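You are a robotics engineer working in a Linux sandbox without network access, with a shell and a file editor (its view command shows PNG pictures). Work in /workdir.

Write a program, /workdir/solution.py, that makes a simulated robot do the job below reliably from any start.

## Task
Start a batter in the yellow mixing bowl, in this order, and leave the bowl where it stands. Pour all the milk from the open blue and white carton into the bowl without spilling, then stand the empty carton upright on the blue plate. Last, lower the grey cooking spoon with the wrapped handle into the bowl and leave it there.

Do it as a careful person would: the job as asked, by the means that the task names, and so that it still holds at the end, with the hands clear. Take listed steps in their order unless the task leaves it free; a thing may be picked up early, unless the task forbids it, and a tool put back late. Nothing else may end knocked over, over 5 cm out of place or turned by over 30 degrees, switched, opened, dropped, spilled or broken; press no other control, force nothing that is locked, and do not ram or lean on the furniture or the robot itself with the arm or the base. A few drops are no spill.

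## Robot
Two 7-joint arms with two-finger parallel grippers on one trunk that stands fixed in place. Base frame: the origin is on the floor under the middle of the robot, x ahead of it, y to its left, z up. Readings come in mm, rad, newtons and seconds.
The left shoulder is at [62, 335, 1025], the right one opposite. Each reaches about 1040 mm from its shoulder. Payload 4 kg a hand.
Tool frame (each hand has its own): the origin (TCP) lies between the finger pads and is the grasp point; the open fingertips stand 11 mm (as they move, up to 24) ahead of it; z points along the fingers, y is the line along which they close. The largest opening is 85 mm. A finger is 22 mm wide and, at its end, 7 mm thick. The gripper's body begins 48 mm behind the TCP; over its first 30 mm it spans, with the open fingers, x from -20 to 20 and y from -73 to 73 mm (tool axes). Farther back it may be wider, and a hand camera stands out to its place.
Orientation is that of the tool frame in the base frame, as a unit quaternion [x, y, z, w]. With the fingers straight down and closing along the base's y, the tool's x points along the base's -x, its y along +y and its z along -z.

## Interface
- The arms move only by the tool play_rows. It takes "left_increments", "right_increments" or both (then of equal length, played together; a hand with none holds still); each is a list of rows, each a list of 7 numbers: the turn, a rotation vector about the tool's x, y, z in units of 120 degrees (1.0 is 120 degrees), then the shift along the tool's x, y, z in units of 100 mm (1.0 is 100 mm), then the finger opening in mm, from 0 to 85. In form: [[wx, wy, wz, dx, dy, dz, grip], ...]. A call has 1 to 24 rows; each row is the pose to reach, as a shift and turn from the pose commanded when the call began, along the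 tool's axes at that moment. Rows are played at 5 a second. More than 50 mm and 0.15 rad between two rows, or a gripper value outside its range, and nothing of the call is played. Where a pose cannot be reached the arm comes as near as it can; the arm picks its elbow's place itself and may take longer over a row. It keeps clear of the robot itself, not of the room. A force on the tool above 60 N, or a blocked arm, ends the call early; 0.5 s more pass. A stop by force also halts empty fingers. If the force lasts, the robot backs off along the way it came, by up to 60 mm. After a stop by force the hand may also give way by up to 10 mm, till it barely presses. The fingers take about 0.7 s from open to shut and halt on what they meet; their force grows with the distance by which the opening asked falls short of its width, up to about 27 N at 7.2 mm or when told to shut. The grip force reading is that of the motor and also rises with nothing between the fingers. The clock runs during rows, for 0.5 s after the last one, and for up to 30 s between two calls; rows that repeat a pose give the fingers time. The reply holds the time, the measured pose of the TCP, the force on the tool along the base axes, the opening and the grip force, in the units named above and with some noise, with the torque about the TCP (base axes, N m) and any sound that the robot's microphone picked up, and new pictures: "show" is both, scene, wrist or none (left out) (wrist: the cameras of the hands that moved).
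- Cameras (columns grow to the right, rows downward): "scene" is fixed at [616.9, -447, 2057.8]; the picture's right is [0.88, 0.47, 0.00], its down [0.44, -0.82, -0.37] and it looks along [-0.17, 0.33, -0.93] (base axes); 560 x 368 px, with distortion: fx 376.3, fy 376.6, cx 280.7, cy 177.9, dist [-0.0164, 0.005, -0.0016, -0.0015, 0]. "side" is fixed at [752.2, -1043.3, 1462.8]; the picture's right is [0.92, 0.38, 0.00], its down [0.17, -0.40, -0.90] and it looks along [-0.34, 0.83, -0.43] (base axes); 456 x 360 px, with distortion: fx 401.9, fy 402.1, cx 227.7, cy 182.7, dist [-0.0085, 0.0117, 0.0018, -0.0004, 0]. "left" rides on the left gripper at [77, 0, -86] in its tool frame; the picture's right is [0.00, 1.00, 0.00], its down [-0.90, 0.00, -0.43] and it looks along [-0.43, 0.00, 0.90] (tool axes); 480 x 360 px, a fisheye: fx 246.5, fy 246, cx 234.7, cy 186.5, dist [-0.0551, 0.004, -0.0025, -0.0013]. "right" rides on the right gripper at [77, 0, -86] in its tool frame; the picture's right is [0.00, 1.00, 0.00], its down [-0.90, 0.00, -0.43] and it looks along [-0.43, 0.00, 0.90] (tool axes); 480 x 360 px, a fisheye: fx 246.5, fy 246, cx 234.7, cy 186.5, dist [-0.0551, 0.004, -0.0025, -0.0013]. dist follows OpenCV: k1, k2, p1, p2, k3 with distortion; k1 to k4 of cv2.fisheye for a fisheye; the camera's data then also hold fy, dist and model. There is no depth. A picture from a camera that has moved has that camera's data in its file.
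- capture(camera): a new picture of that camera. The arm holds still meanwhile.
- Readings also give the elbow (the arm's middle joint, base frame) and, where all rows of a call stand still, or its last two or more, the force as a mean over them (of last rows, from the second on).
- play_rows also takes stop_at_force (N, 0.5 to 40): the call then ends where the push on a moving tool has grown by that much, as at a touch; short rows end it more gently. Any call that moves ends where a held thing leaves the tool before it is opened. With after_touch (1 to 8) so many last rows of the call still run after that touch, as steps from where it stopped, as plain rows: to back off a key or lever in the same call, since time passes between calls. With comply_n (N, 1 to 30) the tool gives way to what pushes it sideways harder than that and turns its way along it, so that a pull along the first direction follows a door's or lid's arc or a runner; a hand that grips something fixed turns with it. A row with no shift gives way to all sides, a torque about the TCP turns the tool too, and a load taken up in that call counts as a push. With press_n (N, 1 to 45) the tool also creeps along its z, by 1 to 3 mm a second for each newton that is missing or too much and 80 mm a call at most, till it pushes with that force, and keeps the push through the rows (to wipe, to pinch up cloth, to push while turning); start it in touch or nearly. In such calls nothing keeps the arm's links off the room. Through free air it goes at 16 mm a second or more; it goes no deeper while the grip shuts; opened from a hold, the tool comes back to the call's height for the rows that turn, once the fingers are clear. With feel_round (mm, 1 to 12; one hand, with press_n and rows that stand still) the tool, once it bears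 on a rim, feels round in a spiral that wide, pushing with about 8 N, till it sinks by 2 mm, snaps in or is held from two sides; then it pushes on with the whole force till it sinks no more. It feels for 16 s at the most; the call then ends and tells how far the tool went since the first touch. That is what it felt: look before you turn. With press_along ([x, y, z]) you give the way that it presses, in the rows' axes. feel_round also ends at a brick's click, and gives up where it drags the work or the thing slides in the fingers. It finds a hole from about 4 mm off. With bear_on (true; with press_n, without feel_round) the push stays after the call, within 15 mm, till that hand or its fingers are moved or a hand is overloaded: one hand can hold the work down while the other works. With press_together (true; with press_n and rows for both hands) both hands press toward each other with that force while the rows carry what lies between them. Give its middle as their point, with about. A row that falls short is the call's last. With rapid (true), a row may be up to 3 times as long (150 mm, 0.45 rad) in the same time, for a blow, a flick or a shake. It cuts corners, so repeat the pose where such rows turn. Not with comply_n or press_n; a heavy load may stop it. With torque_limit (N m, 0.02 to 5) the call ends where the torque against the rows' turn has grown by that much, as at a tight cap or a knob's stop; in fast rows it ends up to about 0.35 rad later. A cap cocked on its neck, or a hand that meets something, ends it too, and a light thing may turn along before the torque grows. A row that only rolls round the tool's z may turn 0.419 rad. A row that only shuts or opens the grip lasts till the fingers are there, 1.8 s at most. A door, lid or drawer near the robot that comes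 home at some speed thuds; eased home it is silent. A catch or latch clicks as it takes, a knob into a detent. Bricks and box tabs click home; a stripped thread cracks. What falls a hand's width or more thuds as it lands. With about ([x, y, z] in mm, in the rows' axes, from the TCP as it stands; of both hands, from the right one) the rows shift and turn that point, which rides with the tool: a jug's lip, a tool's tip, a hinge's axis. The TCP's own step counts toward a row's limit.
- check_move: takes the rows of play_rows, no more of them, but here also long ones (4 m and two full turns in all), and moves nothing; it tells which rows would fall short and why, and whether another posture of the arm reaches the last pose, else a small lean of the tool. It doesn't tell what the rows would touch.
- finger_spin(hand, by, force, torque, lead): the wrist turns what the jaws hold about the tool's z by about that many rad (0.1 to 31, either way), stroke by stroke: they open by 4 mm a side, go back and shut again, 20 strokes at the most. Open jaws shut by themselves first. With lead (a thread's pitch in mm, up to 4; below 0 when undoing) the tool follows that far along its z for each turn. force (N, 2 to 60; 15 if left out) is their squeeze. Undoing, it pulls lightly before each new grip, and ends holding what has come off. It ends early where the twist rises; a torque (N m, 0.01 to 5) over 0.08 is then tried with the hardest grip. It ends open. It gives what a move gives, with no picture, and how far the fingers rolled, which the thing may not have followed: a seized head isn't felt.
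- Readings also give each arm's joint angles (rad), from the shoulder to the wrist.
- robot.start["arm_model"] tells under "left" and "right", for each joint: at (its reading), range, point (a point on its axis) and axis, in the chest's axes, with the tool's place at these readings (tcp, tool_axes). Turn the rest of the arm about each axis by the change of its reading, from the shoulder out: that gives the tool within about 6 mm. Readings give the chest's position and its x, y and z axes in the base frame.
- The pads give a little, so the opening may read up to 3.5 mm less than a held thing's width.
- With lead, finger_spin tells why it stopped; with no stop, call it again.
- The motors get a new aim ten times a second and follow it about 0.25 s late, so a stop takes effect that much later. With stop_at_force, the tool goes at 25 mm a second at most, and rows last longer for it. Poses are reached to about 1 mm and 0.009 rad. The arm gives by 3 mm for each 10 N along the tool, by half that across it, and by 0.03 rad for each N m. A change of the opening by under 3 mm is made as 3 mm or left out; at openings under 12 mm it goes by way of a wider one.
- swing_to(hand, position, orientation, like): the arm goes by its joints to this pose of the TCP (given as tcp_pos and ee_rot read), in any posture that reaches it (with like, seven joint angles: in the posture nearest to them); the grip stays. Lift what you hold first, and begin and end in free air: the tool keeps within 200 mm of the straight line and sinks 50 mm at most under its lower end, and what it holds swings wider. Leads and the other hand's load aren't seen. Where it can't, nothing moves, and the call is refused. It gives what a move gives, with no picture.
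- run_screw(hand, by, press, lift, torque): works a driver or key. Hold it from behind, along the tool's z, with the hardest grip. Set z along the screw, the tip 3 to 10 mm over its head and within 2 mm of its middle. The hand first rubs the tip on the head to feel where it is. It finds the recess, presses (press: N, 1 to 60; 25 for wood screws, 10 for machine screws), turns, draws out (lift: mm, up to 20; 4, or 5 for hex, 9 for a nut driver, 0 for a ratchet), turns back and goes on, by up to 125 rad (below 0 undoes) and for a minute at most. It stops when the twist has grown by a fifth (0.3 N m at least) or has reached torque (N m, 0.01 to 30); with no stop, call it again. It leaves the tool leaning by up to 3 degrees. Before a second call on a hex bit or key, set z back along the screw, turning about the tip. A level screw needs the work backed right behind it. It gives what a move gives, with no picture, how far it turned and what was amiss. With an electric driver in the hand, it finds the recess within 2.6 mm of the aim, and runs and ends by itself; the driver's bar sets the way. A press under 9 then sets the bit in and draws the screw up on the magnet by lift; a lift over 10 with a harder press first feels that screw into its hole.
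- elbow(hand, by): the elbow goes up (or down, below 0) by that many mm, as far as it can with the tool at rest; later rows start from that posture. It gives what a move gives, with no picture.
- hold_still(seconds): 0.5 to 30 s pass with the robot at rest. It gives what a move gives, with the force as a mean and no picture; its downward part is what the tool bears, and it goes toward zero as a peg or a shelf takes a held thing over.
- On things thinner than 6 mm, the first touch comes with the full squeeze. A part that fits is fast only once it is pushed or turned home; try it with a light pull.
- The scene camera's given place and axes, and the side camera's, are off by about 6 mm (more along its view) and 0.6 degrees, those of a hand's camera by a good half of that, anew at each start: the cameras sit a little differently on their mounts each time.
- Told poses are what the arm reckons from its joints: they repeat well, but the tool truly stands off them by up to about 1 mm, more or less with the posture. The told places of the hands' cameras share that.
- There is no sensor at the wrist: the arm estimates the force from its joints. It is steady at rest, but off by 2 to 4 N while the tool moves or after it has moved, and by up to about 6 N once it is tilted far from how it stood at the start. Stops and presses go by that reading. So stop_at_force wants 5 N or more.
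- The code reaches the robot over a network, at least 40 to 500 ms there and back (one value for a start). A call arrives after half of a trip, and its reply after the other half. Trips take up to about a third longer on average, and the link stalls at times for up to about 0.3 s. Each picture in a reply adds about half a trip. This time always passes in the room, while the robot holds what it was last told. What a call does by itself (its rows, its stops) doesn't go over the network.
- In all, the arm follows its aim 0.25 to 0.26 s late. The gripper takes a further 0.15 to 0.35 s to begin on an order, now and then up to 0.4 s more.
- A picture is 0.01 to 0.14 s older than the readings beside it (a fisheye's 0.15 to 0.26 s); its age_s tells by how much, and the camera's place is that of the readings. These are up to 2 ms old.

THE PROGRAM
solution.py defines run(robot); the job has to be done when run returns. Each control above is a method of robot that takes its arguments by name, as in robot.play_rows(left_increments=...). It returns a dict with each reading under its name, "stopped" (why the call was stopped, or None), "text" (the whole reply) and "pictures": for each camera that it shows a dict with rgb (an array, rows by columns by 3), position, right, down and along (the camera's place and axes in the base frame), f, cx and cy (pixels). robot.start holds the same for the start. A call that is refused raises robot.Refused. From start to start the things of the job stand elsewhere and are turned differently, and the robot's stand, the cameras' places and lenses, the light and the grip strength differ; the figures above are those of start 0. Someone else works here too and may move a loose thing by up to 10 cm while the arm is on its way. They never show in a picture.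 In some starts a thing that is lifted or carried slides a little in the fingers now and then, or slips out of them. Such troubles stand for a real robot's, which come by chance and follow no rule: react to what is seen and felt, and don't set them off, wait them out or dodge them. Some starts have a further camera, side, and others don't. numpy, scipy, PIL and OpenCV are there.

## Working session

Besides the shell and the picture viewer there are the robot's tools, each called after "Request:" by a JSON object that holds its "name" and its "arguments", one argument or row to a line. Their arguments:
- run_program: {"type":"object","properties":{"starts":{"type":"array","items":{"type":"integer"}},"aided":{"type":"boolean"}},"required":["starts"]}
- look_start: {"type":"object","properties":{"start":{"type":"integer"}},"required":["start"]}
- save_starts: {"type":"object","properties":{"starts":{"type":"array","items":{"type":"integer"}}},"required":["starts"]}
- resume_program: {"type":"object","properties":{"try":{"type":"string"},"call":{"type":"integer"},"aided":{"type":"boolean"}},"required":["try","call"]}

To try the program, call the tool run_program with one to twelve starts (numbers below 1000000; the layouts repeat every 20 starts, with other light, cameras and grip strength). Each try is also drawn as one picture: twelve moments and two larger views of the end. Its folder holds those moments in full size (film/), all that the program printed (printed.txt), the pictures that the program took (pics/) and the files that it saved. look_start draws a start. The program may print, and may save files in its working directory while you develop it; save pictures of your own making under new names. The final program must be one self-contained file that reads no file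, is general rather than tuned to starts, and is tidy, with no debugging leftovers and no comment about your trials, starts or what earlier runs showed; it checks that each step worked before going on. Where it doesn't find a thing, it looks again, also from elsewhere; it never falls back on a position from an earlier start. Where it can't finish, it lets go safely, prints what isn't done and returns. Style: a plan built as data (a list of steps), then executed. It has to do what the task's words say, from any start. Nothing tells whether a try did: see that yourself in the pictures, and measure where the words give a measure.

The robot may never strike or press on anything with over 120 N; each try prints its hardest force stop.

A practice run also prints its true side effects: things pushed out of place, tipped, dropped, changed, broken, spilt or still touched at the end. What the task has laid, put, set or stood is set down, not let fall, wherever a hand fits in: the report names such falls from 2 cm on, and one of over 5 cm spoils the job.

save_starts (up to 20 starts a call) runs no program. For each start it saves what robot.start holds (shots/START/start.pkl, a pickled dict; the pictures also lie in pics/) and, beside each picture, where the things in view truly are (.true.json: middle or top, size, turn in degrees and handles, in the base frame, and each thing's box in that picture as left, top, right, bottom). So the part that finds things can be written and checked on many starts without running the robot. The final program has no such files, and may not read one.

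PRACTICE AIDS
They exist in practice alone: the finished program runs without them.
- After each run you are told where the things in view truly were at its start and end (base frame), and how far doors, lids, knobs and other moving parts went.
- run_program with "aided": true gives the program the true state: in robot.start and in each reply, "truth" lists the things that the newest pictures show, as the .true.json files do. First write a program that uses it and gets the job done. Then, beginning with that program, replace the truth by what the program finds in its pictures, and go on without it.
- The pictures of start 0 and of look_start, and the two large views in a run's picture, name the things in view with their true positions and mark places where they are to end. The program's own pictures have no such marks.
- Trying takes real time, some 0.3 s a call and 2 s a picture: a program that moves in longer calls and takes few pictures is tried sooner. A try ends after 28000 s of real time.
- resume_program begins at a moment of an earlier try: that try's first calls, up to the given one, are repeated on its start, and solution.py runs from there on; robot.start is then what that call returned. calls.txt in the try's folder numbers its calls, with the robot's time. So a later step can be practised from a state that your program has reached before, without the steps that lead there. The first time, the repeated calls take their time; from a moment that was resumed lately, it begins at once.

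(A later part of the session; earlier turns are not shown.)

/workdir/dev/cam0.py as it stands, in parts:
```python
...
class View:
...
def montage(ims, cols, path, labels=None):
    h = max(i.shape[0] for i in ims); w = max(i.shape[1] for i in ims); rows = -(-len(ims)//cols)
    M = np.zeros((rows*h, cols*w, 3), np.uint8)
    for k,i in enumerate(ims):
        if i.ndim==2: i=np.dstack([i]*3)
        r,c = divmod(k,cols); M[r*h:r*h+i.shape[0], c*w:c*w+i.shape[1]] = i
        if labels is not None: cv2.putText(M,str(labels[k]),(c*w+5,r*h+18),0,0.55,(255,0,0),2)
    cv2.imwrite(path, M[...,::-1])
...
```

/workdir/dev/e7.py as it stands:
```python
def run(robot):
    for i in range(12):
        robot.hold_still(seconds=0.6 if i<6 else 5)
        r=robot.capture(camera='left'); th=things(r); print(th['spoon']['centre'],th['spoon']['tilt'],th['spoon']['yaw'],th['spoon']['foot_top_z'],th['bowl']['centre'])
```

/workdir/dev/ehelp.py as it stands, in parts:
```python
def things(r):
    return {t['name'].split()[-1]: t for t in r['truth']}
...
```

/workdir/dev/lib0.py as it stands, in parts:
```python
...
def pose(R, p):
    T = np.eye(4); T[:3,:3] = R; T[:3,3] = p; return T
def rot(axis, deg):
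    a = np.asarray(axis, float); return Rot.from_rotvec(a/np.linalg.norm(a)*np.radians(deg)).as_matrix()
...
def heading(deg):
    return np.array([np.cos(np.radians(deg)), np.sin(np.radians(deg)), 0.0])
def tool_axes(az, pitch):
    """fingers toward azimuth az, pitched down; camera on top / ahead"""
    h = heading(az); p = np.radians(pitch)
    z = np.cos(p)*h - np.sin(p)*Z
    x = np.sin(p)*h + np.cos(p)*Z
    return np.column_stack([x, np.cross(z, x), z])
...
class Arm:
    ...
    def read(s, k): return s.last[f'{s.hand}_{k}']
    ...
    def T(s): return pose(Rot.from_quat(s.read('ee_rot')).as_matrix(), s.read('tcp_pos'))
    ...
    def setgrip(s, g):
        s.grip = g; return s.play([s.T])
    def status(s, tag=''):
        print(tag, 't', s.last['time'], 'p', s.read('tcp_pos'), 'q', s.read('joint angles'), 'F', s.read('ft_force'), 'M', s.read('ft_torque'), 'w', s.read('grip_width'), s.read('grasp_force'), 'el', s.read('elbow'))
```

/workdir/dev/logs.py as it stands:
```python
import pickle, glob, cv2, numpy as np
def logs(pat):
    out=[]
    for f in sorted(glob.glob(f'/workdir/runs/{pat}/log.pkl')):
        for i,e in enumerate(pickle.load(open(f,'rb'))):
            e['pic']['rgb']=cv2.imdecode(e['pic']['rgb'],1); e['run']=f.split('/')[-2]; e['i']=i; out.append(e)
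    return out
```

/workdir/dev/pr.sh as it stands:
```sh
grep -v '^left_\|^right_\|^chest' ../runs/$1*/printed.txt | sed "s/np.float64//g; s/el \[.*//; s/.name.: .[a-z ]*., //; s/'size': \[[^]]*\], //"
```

```bash
cd /workdir/dev && for s in 0 1 2 4 7; do echo start $s; grep -v '^left_\|^right_\|^chest' ../runs/006_start$s/printed.txt | sed "s/np.float64//g; s/ q \[[^]]*\]//; s/el \[.*//; s/.name.: .[a-z ]*., //; s/'size': \[[^]]*\], //" | tail -14 | cut -c1-170 | sed -n '2,14p' | grep -v '^open'; done; python - <<'EOF'
from logs import *
for e in logs('009*'):
    if e['tag'] in ('sseat','sopen','sup','send') and e['cam']=='left':
        s=e['truth']['spoon']; b=e['truth']['bowl']['centre']; print(e['run'],e['tag'],np.subtract(s['centre'],[b[0],b[1],850]),s['tilt'],s['foot_top_z'],s['foot_top_z'][1]-s['foot_top_z'][0], e['truth']['bowl']['tilt'])
EOF
```

```text
start 0
in 66 t 25.0 p [487.8, 163.1, 997.1] F [1.2, 1.0, -0.5] M [-0.28, 0.14, 0.16] w 35.7 26.3 
p 24 t 26.7 p [488.0, 165.9, 992.1] F [0.5, 0.5, 0.0] M [-0.11, 0.0, 0.18] w 35.7 27.0 
{'centre': [488.0, 64.0, 938.0], 'yaw': -90.0, 'tilt': 25, 'foot_top_z': [851.0, 1025.0]} [488.0, -11.0, 906.0] [488.48935794  63.55806346 939.30901068]
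p 23 t 28.7 p [488.5, 168.1, 987.3] F [-0.2, 0.5, 2.3] M [-0.26, -0.01, 0.07] w 35.7 26.3 
{'centre': [488.0, 65.0, 937.0], 'yaw': -90.0, 'tilt': 23, 'foot_top_z': [855.0, 1020.0]} [488.0, -11.0, 906.0] [488.29240065  64.22879357 937.58351   ]
p 22 t 30.7 p [487.3, 169.9, 982.3] F [0.7, 0.4, 2.2] M [-0.18, 0.05, 0.07] w 35.7 25.9 
{'centre': [487.0, 63.0, 942.0], 'yaw': -90.0, 'tilt': 19, 'foot_top_z': [871.0, 1013.0]} [488.0, -11.0, 906.0] [486.93490184  65.39331011 933.93453224]
{'centre': [490.0, 61.0, 949.0], 'yaw': -88.0, 'tilt': 10, 'foot_top_z': [903.0, 995.0]}
{'centre': [490.0, 60.0, 955.0], 'yaw': -88.0, 'tilt': 4, 'foot_top_z': [924.0, 986.0]}
{'centre': [490.0, 60.0, 953.0], 'yaw': -88.0, 'tilt': 6, 'foot_top_z': [918.0, 989.0]}
{'centre': [491.0, 60.0, 953.0], 'yaw': -87.0, 'tilt': 6, 'foot_top_z': [918.0, 989.0]}
start 1
in 70 t 21.9 p [538.3, 108.9, 998.0] F [-1.1, 1.0, 0.5] M [-0.48, -0.06, -0.08] w 35.6 41.7 
p 24 t 23.3 p [537.1, 111.9, 991.7] F [-0.4, 0.1, -1.0] M [-0.26, -0.1, -0.04] w 35.6 41.4 
{'centre': [536.0, 10.0, 938.0], 'yaw': -91.0, 'tilt': 25, 'foot_top_z': [852.0, 1025.0]} [538.0, -61.0, 906.0] [537.01638214   9.25428772 939.49989694]
p 23 t 24.8 p [538.1, 113.5, 987.3] F [-0.6, -0.4, 0.6] M [-0.24, -0.07, -0.06] w 35.6 41.8 
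{'centre': [536.0, 10.0, 935.0], 'yaw': -91.0, 'tilt': 24, 'foot_top_z': [851.0, 1020.0]} [538.0, -61.0, 906.0] [537.94655655  10.1229623  936.56377496]
p 22 t 26.2 p [538.5, 116.5, 983.5] F [-0.9, 0.2, 4.5] M [-0.28, 0.0, -0.03] w 35.6 41.3 
{'centre': [537.0, 12.0, 935.0], 'yaw': -91.0, 'tilt': 22, 'foot_top_z': [855.0, 1015.0]} [538.0, -59.0, 909.0] [538.96237209  11.85849175 935.42775267]
{'centre': [540.0, 7.0, 933.0], 'yaw': -89.0, 'tilt': 24, 'foot_top_z': [847.0, 1018.0]}
{'centre': [540.0, 7.0, 933.0], 'yaw': -89.0, 'tilt': 24, 'foot_top_z': [847.0, 1018.0]}
{'centre': [540.0, 7.0, 933.0], 'yaw': -89.0, 'tilt': 24, 'foot_top_z': [847.0, 1018.0]}
{'centre': [540.0, 7.0, 933.0], 'yaw': -89.0, 'tilt': 24, 'foot_top_z': [847.0, 1018.0]}
start 2
in 74 t 23.0 p [537.8, 105.9, 997.4] F [-0.7, -0.3, -0.2] M [0.29, -0.19, -0.06] w 35.6 41.5 
p 24 t 24.5 p [538.1, 107.6, 991.8] F [-1.0, -0.4, 0.1] M [0.24, -0.25, 0.08] w 35.6 41.2 
{'centre': [538.0, 6.0, 939.0], 'yaw': -90.0, 'tilt': 24, 'foot_top_z': [854.0, 1025.0]} [538.0, -61.0, 906.0] [538.47506716   4.81697044 939.8720869 ]
p 23 t 26.1 p [538.1, 109.6, 986.4] F [-0.9, -0.7, -0.5] M [0.16, -0.16, -0.01] w 35.6 42.5 
{'centre': [538.0, 7.0, 935.0], 'yaw': -90.0, 'tilt': 24, 'foot_top_z': [851.0, 1019.0]} [538.0, -61.0, 906.0] [537.99145488   6.07260706 935.97116768]
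p 22 t 27.9 p [538.5, 112.2, 984.7] F [-1.7, -0.6, 2.8] M [-0.03, -0.35, -0.02] w 35.6 41.6 
{'centre': [538.0, 7.0, 937.0], 'yaw': -90.0, 'tilt': 22, 'foot_top_z': [859.0, 1016.0]} [538.0, -61.0, 906.0] [538.13564174   7.55766746 936.62870415]
{'centre': [541.0, 7.0, 932.0], 'yaw': -88.0, 'tilt': 24, 'foot_top_z': [848.0, 1017.0]}
{'centre': [541.0, 7.0, 932.0], 'yaw': -88.0, 'tilt': 24, 'foot_top_z': [848.0, 1017.0]}
{'centre': [541.0, 7.0, 932.0], 'yaw': -88.0, 'tilt': 24, 'foot_top_z': [848.0, 1017.0]}
{'centre': [541.0, 7.0, 932.0], 'yaw': -88.0, 'tilt': 24, 'foot_top_z': [848.0, 1017.0]}
start 4
in 78 t 22.6 p [588.4, 101.0, 998.2] F [-0.3, 1.8, 0.2] M [-0.01, 0.03, -0.1] w 36.0 41.3 
p 24 t 24.0 p [587.5, 103.0, 991.3] F [-0.2, -0.2, 0.3] M [0.21, -0.12, -0.05] w 36.0 41.5 
{'centre': [589.0, 2.0, 937.0], 'yaw': -89.0, 'tilt': 25, 'foot_top_z': [851.0, 1024.0]} [588.0, -63.0, 906.0] [5.87653135e+02 3.63231762e-01 9.39082471e+02]
p 23 t 25.2 p [588.6, 106.7, 986.5] F [0.1, -1.2, 0.1] M [0.29, -0.05, 0.09] w 36.0 41.2 
{'centre': [590.0, 4.0, 934.0], 'yaw': -89.0, 'tilt': 24, 'foot_top_z': [850.0, 1019.0]} [588.0, -63.0, 906.0] [588.53625293   3.18062502 936.05463411]
p 22 t 26.5 p [588.0, 107.6, 985.0] F [0.5, -0.9, 3.2] M [0.18, 0.02, -0.07] w 36.0 41.1 
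{'centre': [590.0, 4.0, 936.0], 'yaw': -89.0, 'tilt': 22, 'foot_top_z': [856.0, 1016.0]} [588.0, -63.0, 906.0] [588.31153464   2.89014238 937.07559429]
{'centre': [592.0, 6.0, 933.0], 'yaw': -87.0, 'tilt': 25, 'foot_top_z': [846.0, 1019.0]}
{'centre': [592.0, 6.0, 933.0], 'yaw': -87.0, 'tilt': 25, 'foot_top_z': [846.0, 1019.0]}
{'centre': [592.0, 6.0, 933.0], 'yaw': -87.0, 'tilt': 25, 'foot_top_z': [846.0, 1019.0]}
{'centre': [592.0, 6.0, 933.0], 'yaw': -87.0, 'tilt': 25, 'foot_top_z': [846.0, 1019.0]}
start 7
in 82 t 24.9 p [538.1, 198.1, 997.4] F [-0.2, 1.0, 0.2] M [-0.09, 0.06, -0.05] w 36.0 33.6 
p 24 t 26.5 p [538.9, 199.2, 991.5] F [-0.8, 0.7, -1.2] M [-0.16, -0.16, 0.04] w 36.0 33.7 
{'centre': [539.0, 97.0, 938.0], 'yaw': -90.0, 'tilt': 25, 'foot_top_z': [851.0, 1025.0]} [538.0, 33.0, 906.0] [538.59414596  96.70146812 939.01231178]
p 23 t 28.3 p [537.5, 201.2, 988.9] F [-0.7, -1.0, 2.0] M [-0.17, -0.11, 0.0] w 36.0 33.4 
{'centre': [538.0, 98.0, 938.0], 'yaw': -90.0, 'tilt': 23, 'foot_top_z': [855.0, 1021.0]} [538.0, 33.0, 907.0] [537.92468706  97.6100271  938.60151934]
p 22 t 30.4 p [538.0, 206.1, 984.9] F [-1.7, 3.0, 7.3] M [-0.26, -0.25, 0.05] w 36.0 33.7 
{'centre': [539.0, 101.0, 938.0], 'yaw': -90.0, 'tilt': 22, 'foot_top_z': [860.0, 1016.0]} [539.0, 36.0, 910.0] [537.89394892 101.73677746 936.22447706]
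{'centre': [541.0, 100.0, 932.0], 'yaw': -88.0, 'tilt': 24, 'foot_top_z': [847.0, 1018.0]}
{'centre': [541.0, 100.0, 932.0], 'yaw': -88.0, 'tilt': 24, 'foot_top_z': [847.0, 1018.0]}
{'centre': [541.0, 100.0, 932.0], 'yaw': -88.0, 'tilt': 24, 'foot_top_z': [847.0, 1018.0]}
{'centre': [541.0, 100.0, 932.0], 'yaw': -88.0, 'tilt': 24, 'foot_top_z': [847.0, 1018.0]}
009_start0 sseat [ 0. 65. 88.] 24 [852.0, 1023.0] 171.0 0
009_start0 sopen [ 0. 66. 85.] 28 [843.0, 1027.0] 184.0 0
009_start0 sup [ 0. 66. 85.] 28 [843.0, 1027.0] 184.0 0
009_start0 send [ 0. 66. 85.] 28 [843.0, 1027.0] 184.0 0
009_start1 sseat [ 0. 64. 88.] 24 [853.0, 1023.0] 170.0 0
009_start1 sopen [-1. 66. 85.] 28 [843.0, 1027.0] 184.0 0
009_start1 sup [-1. 66. 85.] 28 [843.0, 1027.0] 184.0 0
009_start1 send [-1. 66. 85.] 28 [843.0, 1027.0] 184.0 0
009_start3 sseat [ 0. 64. 89.] 23 [856.0, 1022.0] 166.0 0
009_start3 sopen [ 0. 65. 87.] 26 [849.0, 1025.0] 176.0 0
009_start3 sup [ 0. 64. 90.] 24 [857.0, 1022.0] 165.0 0
009_start3 send [ 0. 65. 85.] 27 [844.0, 1026.0] 182.0 0
009_start4 sseat [ 2. 66. 89.] 21 [865.0, 1013.0] 148.0 0
009_start4 sopen [ 4. 67. 87.] 21 [861.0, 1013.0] 152.0 0
009_start4 sup [ 4. 67. 87.] 21 [861.0, 1013.0] 152.0 0
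009_start4 send [ 4. 67. 87.] 21 [861.0, 1013.0] 152.0 0
```

```bash
cd /workdir/dev && cat > e8.py <<'EOF'
def shift(*v): return pose(np.eye(3), v)
def run(robot):
    L=Arm(robot,'left'); L.grip=0
    Gs = pose(tool_axes(0,80),[-115,0,24]); tip=np.array([161,0,1.])
    def show(tag):
        th=things(robot.capture(camera='left')); s=th['spoon']; b=th['bowl']['centre']
        print(tag,np.subtract(s['centre'],[b[0],b[1],850]),s['tilt'],s['yaw'],s['foot_top_z'],'bowl',b,th['bowl']['tilt'],'tcp',L.read('tcp_pos'),L.read('ft_force'))
        return np.array(b)
    b=show('start')
    def sp(pitch,r,z,az=-90,roll=0):
        Rm=rot(Z,az)@rot(Y,pitch)@rot(X,roll)
        return pose(Rm,np.r_[b[:2],z]+heading(az)*r-Rm@tip)@Gs
    exec(PLAN)
    L.last=robot.hold_still(seconds=3); show('seat')
    L.setgrip(42); show('o42'); L.setgrip(65); show('o65')
    for i in range(5):
        robot.hold_still(seconds=0.7 if i<3 else 3); show('w')
EOF
cat > mk8.sh <<'EOF'
(cat lib0.py ehelp.py; echo "PLAN='''$1'''"; cat e8.py) > ../solution.py
EOF
sh mk8.sh "L.go(sp(27,60,861),mm=6); L.go(sp(25,79,860),mm=3); L.go(sp(23.7,79,858),mm=2)"
```

```text
(no output)
```

Request:
{"name": "resume_program", "arguments": {
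  "try": "009_start3",
  "call": 92,
  "aided": true
}}

```text
start 3: the program ran to its end; ended at 132 s after 20 calls; force stops 0; side effects: none; picture: runs/011_start3/film.png
truly, at the start (base frame, mm): blue milk carton middle [830.0, -247.0, 948.0], turned -36.0 degrees; yellow mixing bowl middle [538.0, -11.0, 906.0], turned 90.0 degrees; side plate middle [847.0, 8.0, 860.0], turned -39.0 degrees; grey cooking spoon middle [588.0, 258.0, 868.0], turned -112.0 degrees; carton cap middle [500.0, -220.0, 857.0], turned 90.0 degrees
truly, at the end (base frame, mm): blue milk carton middle [847.0, 8.0, 955.0], turned -30.0 degrees; yellow mixing bowl middle [538.0, -16.0, 906.0], turned 90.0 degrees; side plate middle [847.0, 8.0, 860.0], turned -39.0 degrees; grey cooking spoon middle [537.0, 50.0, 935.0], turned -91.0 degrees; left shallow island drawer middle [682.0, 60.0, 720.0], slid to 0.0 (shut 0.0, open 430.0); carton cap middle [500.0, -220.0, 857.0], turned 90.0 degrees
truly, parts that move: middle shallow island drawer slides from 0 (shut) to 430 (open) mm: 0 at the start, 0 to 0 on the way, 0 at the end; left shallow island drawer slides from 0 (shut) to 430 (open) mm: 0 at the start, 0 to 0 on the way, 0 at the end
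start [  0.  79. 146.] 30 -90.0 [897.0, 1095.0] bowl [538.0, -11.0, 906.0] 0 tcp [538.1, 165.3, 1058.2] [-1.2, 1.8, 0.6]
seat [ 0. 64. 89.] 23 -90.0 [856.0, 1022.0] bowl [538.0, -16.0, 906.0] 0 tcp [538.4, 152.5, 989.5] [0.8, 0.7, -0.1]
o42 [-1. 66. 85.] 28 -91.0 [842.0, 1027.0] bowl [538.0, -16.0, 906.0] 0 tcp [538.2, 152.2, 989.5] [1.1, -0.3, -0.1]
o65 [-1. 66. 85.] 28 -91.0 [842.0, 1027.0] bowl [538.0, -16.0, 906.0] 0 tcp [538.2, 152.2, 989.5] [0.9, -0.2, -0.2]
w [-1. 66. 85.] 28 -91.0 [842.0, 1027.0] bowl [538.0, -16.0, 906.0] 0 tcp [538.2, 152.2, 989.5] [0.9, -0.2, -0.2]
w [-1. 66. 85.] 28 -91.0 [842.0, 1027.0] bowl [538.0, -16.0, 906.0] 0 tcp [538.2, 152.2, 989.5] [0.9, -0.2, -0.2]
w [-1. 66. 85.] 28 -91.0 [842.0, 1027.0] bowl [538.0, -16.0, 906.0] 0 tcp [538.2, 152.2, 989.5] [0.9, -0.2, -0.2]
w [-1. 66. 85.] 28 -91.0 [842.0, 1027.0] bowl [538.0, -16.0, 906.0] 0 tcp [538.2, 152.2, 989.5] [0.9, -0.2, -0.2]
w [-1. 66. 85.] 28 -91.0 [842.0, 1027.0] bowl [538.0, -16.0, 906.0] 0 tcp [538.2, 152.2, 989.5] [0.9, -0.2, -0.2]
```

```bash
cd /workdir/dev; sh mk8.sh "L.go(sp(27,60,861),mm=6); L.go(sp(25,79,860),mm=3); L.go(sp(22.5,79,858),mm=2)"
```

```text
(no output)
```

Request:
{"name": "resume_program", "arguments": {
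  "try": "009_start3",
  "call": 92,
  "aided": true
}}

```text
start 3: the program ran to its end; ended at 133 s after 20 calls; force stops 0; side effects: none; picture: runs/012_start3/film.png
truly, at the start (base frame, mm): blue milk carton middle [830.0, -247.0, 948.0], turned -36.0 degrees; yellow mixing bowl middle [538.0, -11.0, 906.0], turned 90.0 degrees; side plate middle [847.0, 8.0, 860.0], turned -39.0 degrees; grey cooking spoon middle [588.0, 258.0, 868.0], turned -112.0 degrees; carton cap middle [500.0, -220.0, 857.0], turned 90.0 degrees
truly, at the end (base frame, mm): blue milk carton middle [847.0, 8.0, 955.0], turned -30.0 degrees; yellow mixing bowl middle [538.0, -16.0, 906.0], turned 90.0 degrees; side plate middle [847.0, 8.0, 860.0], turned -39.0 degrees; grey cooking spoon middle [538.0, 51.0, 936.0], turned -89.0 degrees; left shallow island drawer middle [682.0, 60.0, 720.0], slid to 0.0 (shut 0.0, open 430.0); carton cap middle [500.0, -220.0, 857.0], turned 90.0 degrees
truly, parts that move: left shallow island drawer slides from 0 (shut) to 430 (open) mm: 0 at the start, 0 to 0 on the way, 0 at the end
start [  0.  79. 146.] 30 -90.0 [897.0, 1095.0] bowl [538.0, -11.0, 906.0] 0 tcp [538.4, 165.4, 1058.2] [-1.2, 1.8, 0.6]
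seat [-2. 67. 86.] 22 -91.0 [857.0, 1016.0] bowl [538.0, -16.0, 906.0] 0 tcp [537.1, 155.9, 984.9] [0.8, 4.3, 1.4]
o42 [ 0. 67. 86.] 21 -89.0 [860.0, 1013.0] bowl [538.0, -16.0, 906.0] 0 tcp [537.7, 155.5, 983.6] [0.6, 1.6, -0.6]
o65 [ 0. 67. 86.] 21 -89.0 [860.0, 1013.0] bowl [538.0, -16.0, 906.0] 0 tcp [537.8, 155.5, 983.7] [0.7, 1.8, -0.3]
w [ 0. 67. 86.] 21 -89.0 [860.0, 1013.0] bowl [538.0, -16.0, 906.0] 0 tcp [537.8, 155.5, 983.7] [0.7, 1.8, -0.3]
w [ 0. 67. 86.] 21 -89.0 [860.0, 1013.0] bowl [538.0, -16.0, 906.0] 0 tcp [537.8, 155.5, 983.7] [0.7, 1.8, -0.3]
w [ 0. 67. 86.] 21 -89.0 [860.0, 1013.0] bowl [538.0, -16.0, 906.0] 0 tcp [537.8, 155.5, 983.7] [0.7, 1.8, -0.3]
w [ 0. 67. 86.] 21 -89.0 [860.0, 1013.0] bowl [538.0, -16.0, 906.0] 0 tcp [537.8, 155.5, 983.7] [0.7, 1.8, -0.3]
w [ 0. 67. 86.] 21 -89.0 [860.0, 1013.0] bowl [538.0, -16.0, 906.0] 0 tcp [537.8, 155.5, 983.7] [0.7, 1.8, -0.3]
```

```bash
cd /workdir/dev; sh mk8.sh "L.go(sp(30,60,851),mm=6); L.go(sp(28,76,849),mm=3); L.go(sp(27.5,76,848),mm=2)"
```

```text
(no output)
```

Request:
{"name": "resume_program", "arguments": {
  "try": "009_start3",
  "call": 92,
  "aided": true
}}

```text
start 3: the program ran to its end; ended at 131 s after 20 calls; force stops 0; side effects: none; picture: runs/013_start3/film.png
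truly, at the start (base frame, mm): blue milk carton middle [830.0, -247.0, 948.0], turned -36.0 degrees; yellow mixing bowl middle [538.0, -11.0, 906.0], turned 90.0 degrees; side plate middle [847.0, 8.0, 860.0], turned -39.0 degrees; grey cooking spoon middle [588.0, 258.0, 868.0], turned -112.0 degrees; carton cap middle [500.0, -220.0, 857.0], turned 90.0 degrees
truly, at the end (base frame, mm): blue milk carton middle [847.0, 8.0, 955.0], turned -30.0 degrees; yellow mixing bowl middle [537.0, -17.0, 906.0], turned 90.0 degrees; side plate middle [847.0, 8.0, 860.0], turned -39.0 degrees; grey cooking spoon middle [539.0, 54.0, 938.0], turned -90.0 degrees; left shallow island drawer middle [682.0, 60.0, 720.0], slid to 0.0 (shut 0.0, open 430.0); carton cap middle [500.0, -220.0, 857.0], turned 90.0 degrees
truly, parts that move: left shallow island drawer slides from 0 (shut) to 430 (open) mm: 0 at the start, 0 to 0 on the way, 0 at the end
start [  0.  79. 146.] 30 -90.0 [897.0, 1095.0] bowl [538.0, -11.0, 906.0] 0 tcp [538.4, 165.4, 1058.2] [-1.2, 1.8, 0.6]
seat [ 1. 64. 87.] 27 -90.0 [844.0, 1030.0] bowl [537.0, -17.0, 906.0] 0 tcp [538.4, 146.9, 995.8] [-0.4, 2.8, 0.2]
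o42 [ 1. 68. 88.] 19 -90.0 [865.0, 1011.0] bowl [537.0, -17.0, 906.0] 0 tcp [538.4, 146.9, 995.8] [-0.6, 2.5, 0.7]
o65 [ 1. 67. 94.] 14 -90.0 [884.0, 1004.0] bowl [537.0, -17.0, 906.0] 0 tcp [538.3, 146.9, 995.8] [-0.3, 2.4, 0.6]
w [ 1. 72. 85.] 23 -90.0 [852.0, 1017.0] bowl [537.0, -17.0, 906.0] 0 tcp [538.3, 146.9, 995.8] [-0.3, 2.4, 0.6]
w [ 1. 68. 95.] 13 -91.0 [888.0, 1002.0] bowl [537.0, -17.0, 906.0] 0 tcp [538.3, 146.9, 995.8] [-0.3, 2.4, 0.6]
w [  1.  66. 103.] 6 -91.0 [918.0, 989.0] bowl [537.0, -17.0, 906.0] 0 tcp [538.3, 146.9, 995.8] [-0.3, 2.4, 0.6]
w [ 1. 69. 92.] 17 -90.0 [876.0, 1008.0] bowl [537.0, -17.0, 906.0] 0 tcp [538.3, 146.9, 995.8] [-0.3, 2.4, 0.6]
w [ 2. 72. 85.] 24 -89.0 [850.0, 1019.0] bowl [537.0, -17.0, 906.0] 0 tcp [538.3, 146.9, 995.8] [-0.3, 2.4, 0.6]
```

```bash
cd /workdir/dev && cat > t5.py <<'EOF'
from logs import *; from cam0 import *; from lib0 import *
ims=[]
for e in logs('009*'):
    if e['tag'] in('look',) and len(ims)<3:
        v=View(e['pic']); T=e['T']
        S=5; im=cv2.resize(v.rgb,None,fx=S,fy=S,interpolation=cv2.INTER_CUBIC)
        im=(255*(im/255.)**0.7).astype(np.uint8)
        for sg in (-1,1):
            C=[(x,sg*y,z) for x in (-11,11) for y in (42.5,49.5) for z in (-26,11)]
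            for i in range(8):
                for j in range(i):
                    if bin(i^j).count('1')==1:
                        P=np.linspace(C[i],C[j],10)@T[:3,:3].T+T[:3,3]
                        cv2.polylines(im,[((v.px(P)+0.5)*S-0.5).round().astype(np.int32)],False,(255,0,0),1)
        ims.append(im[205*S:360*S,60*S:420*S]); print(e['w'],v.f,v.c)
montage(ims[:2],1,'../pics/z.png')
EOF
python t5.py
```

```text
85.3 [246.5 246. ] [234.7 186.5]
85.1 [246.5 246. ] [234.7 186.5]
85.0 [246.5 246. ] [234.7 186.5]
```

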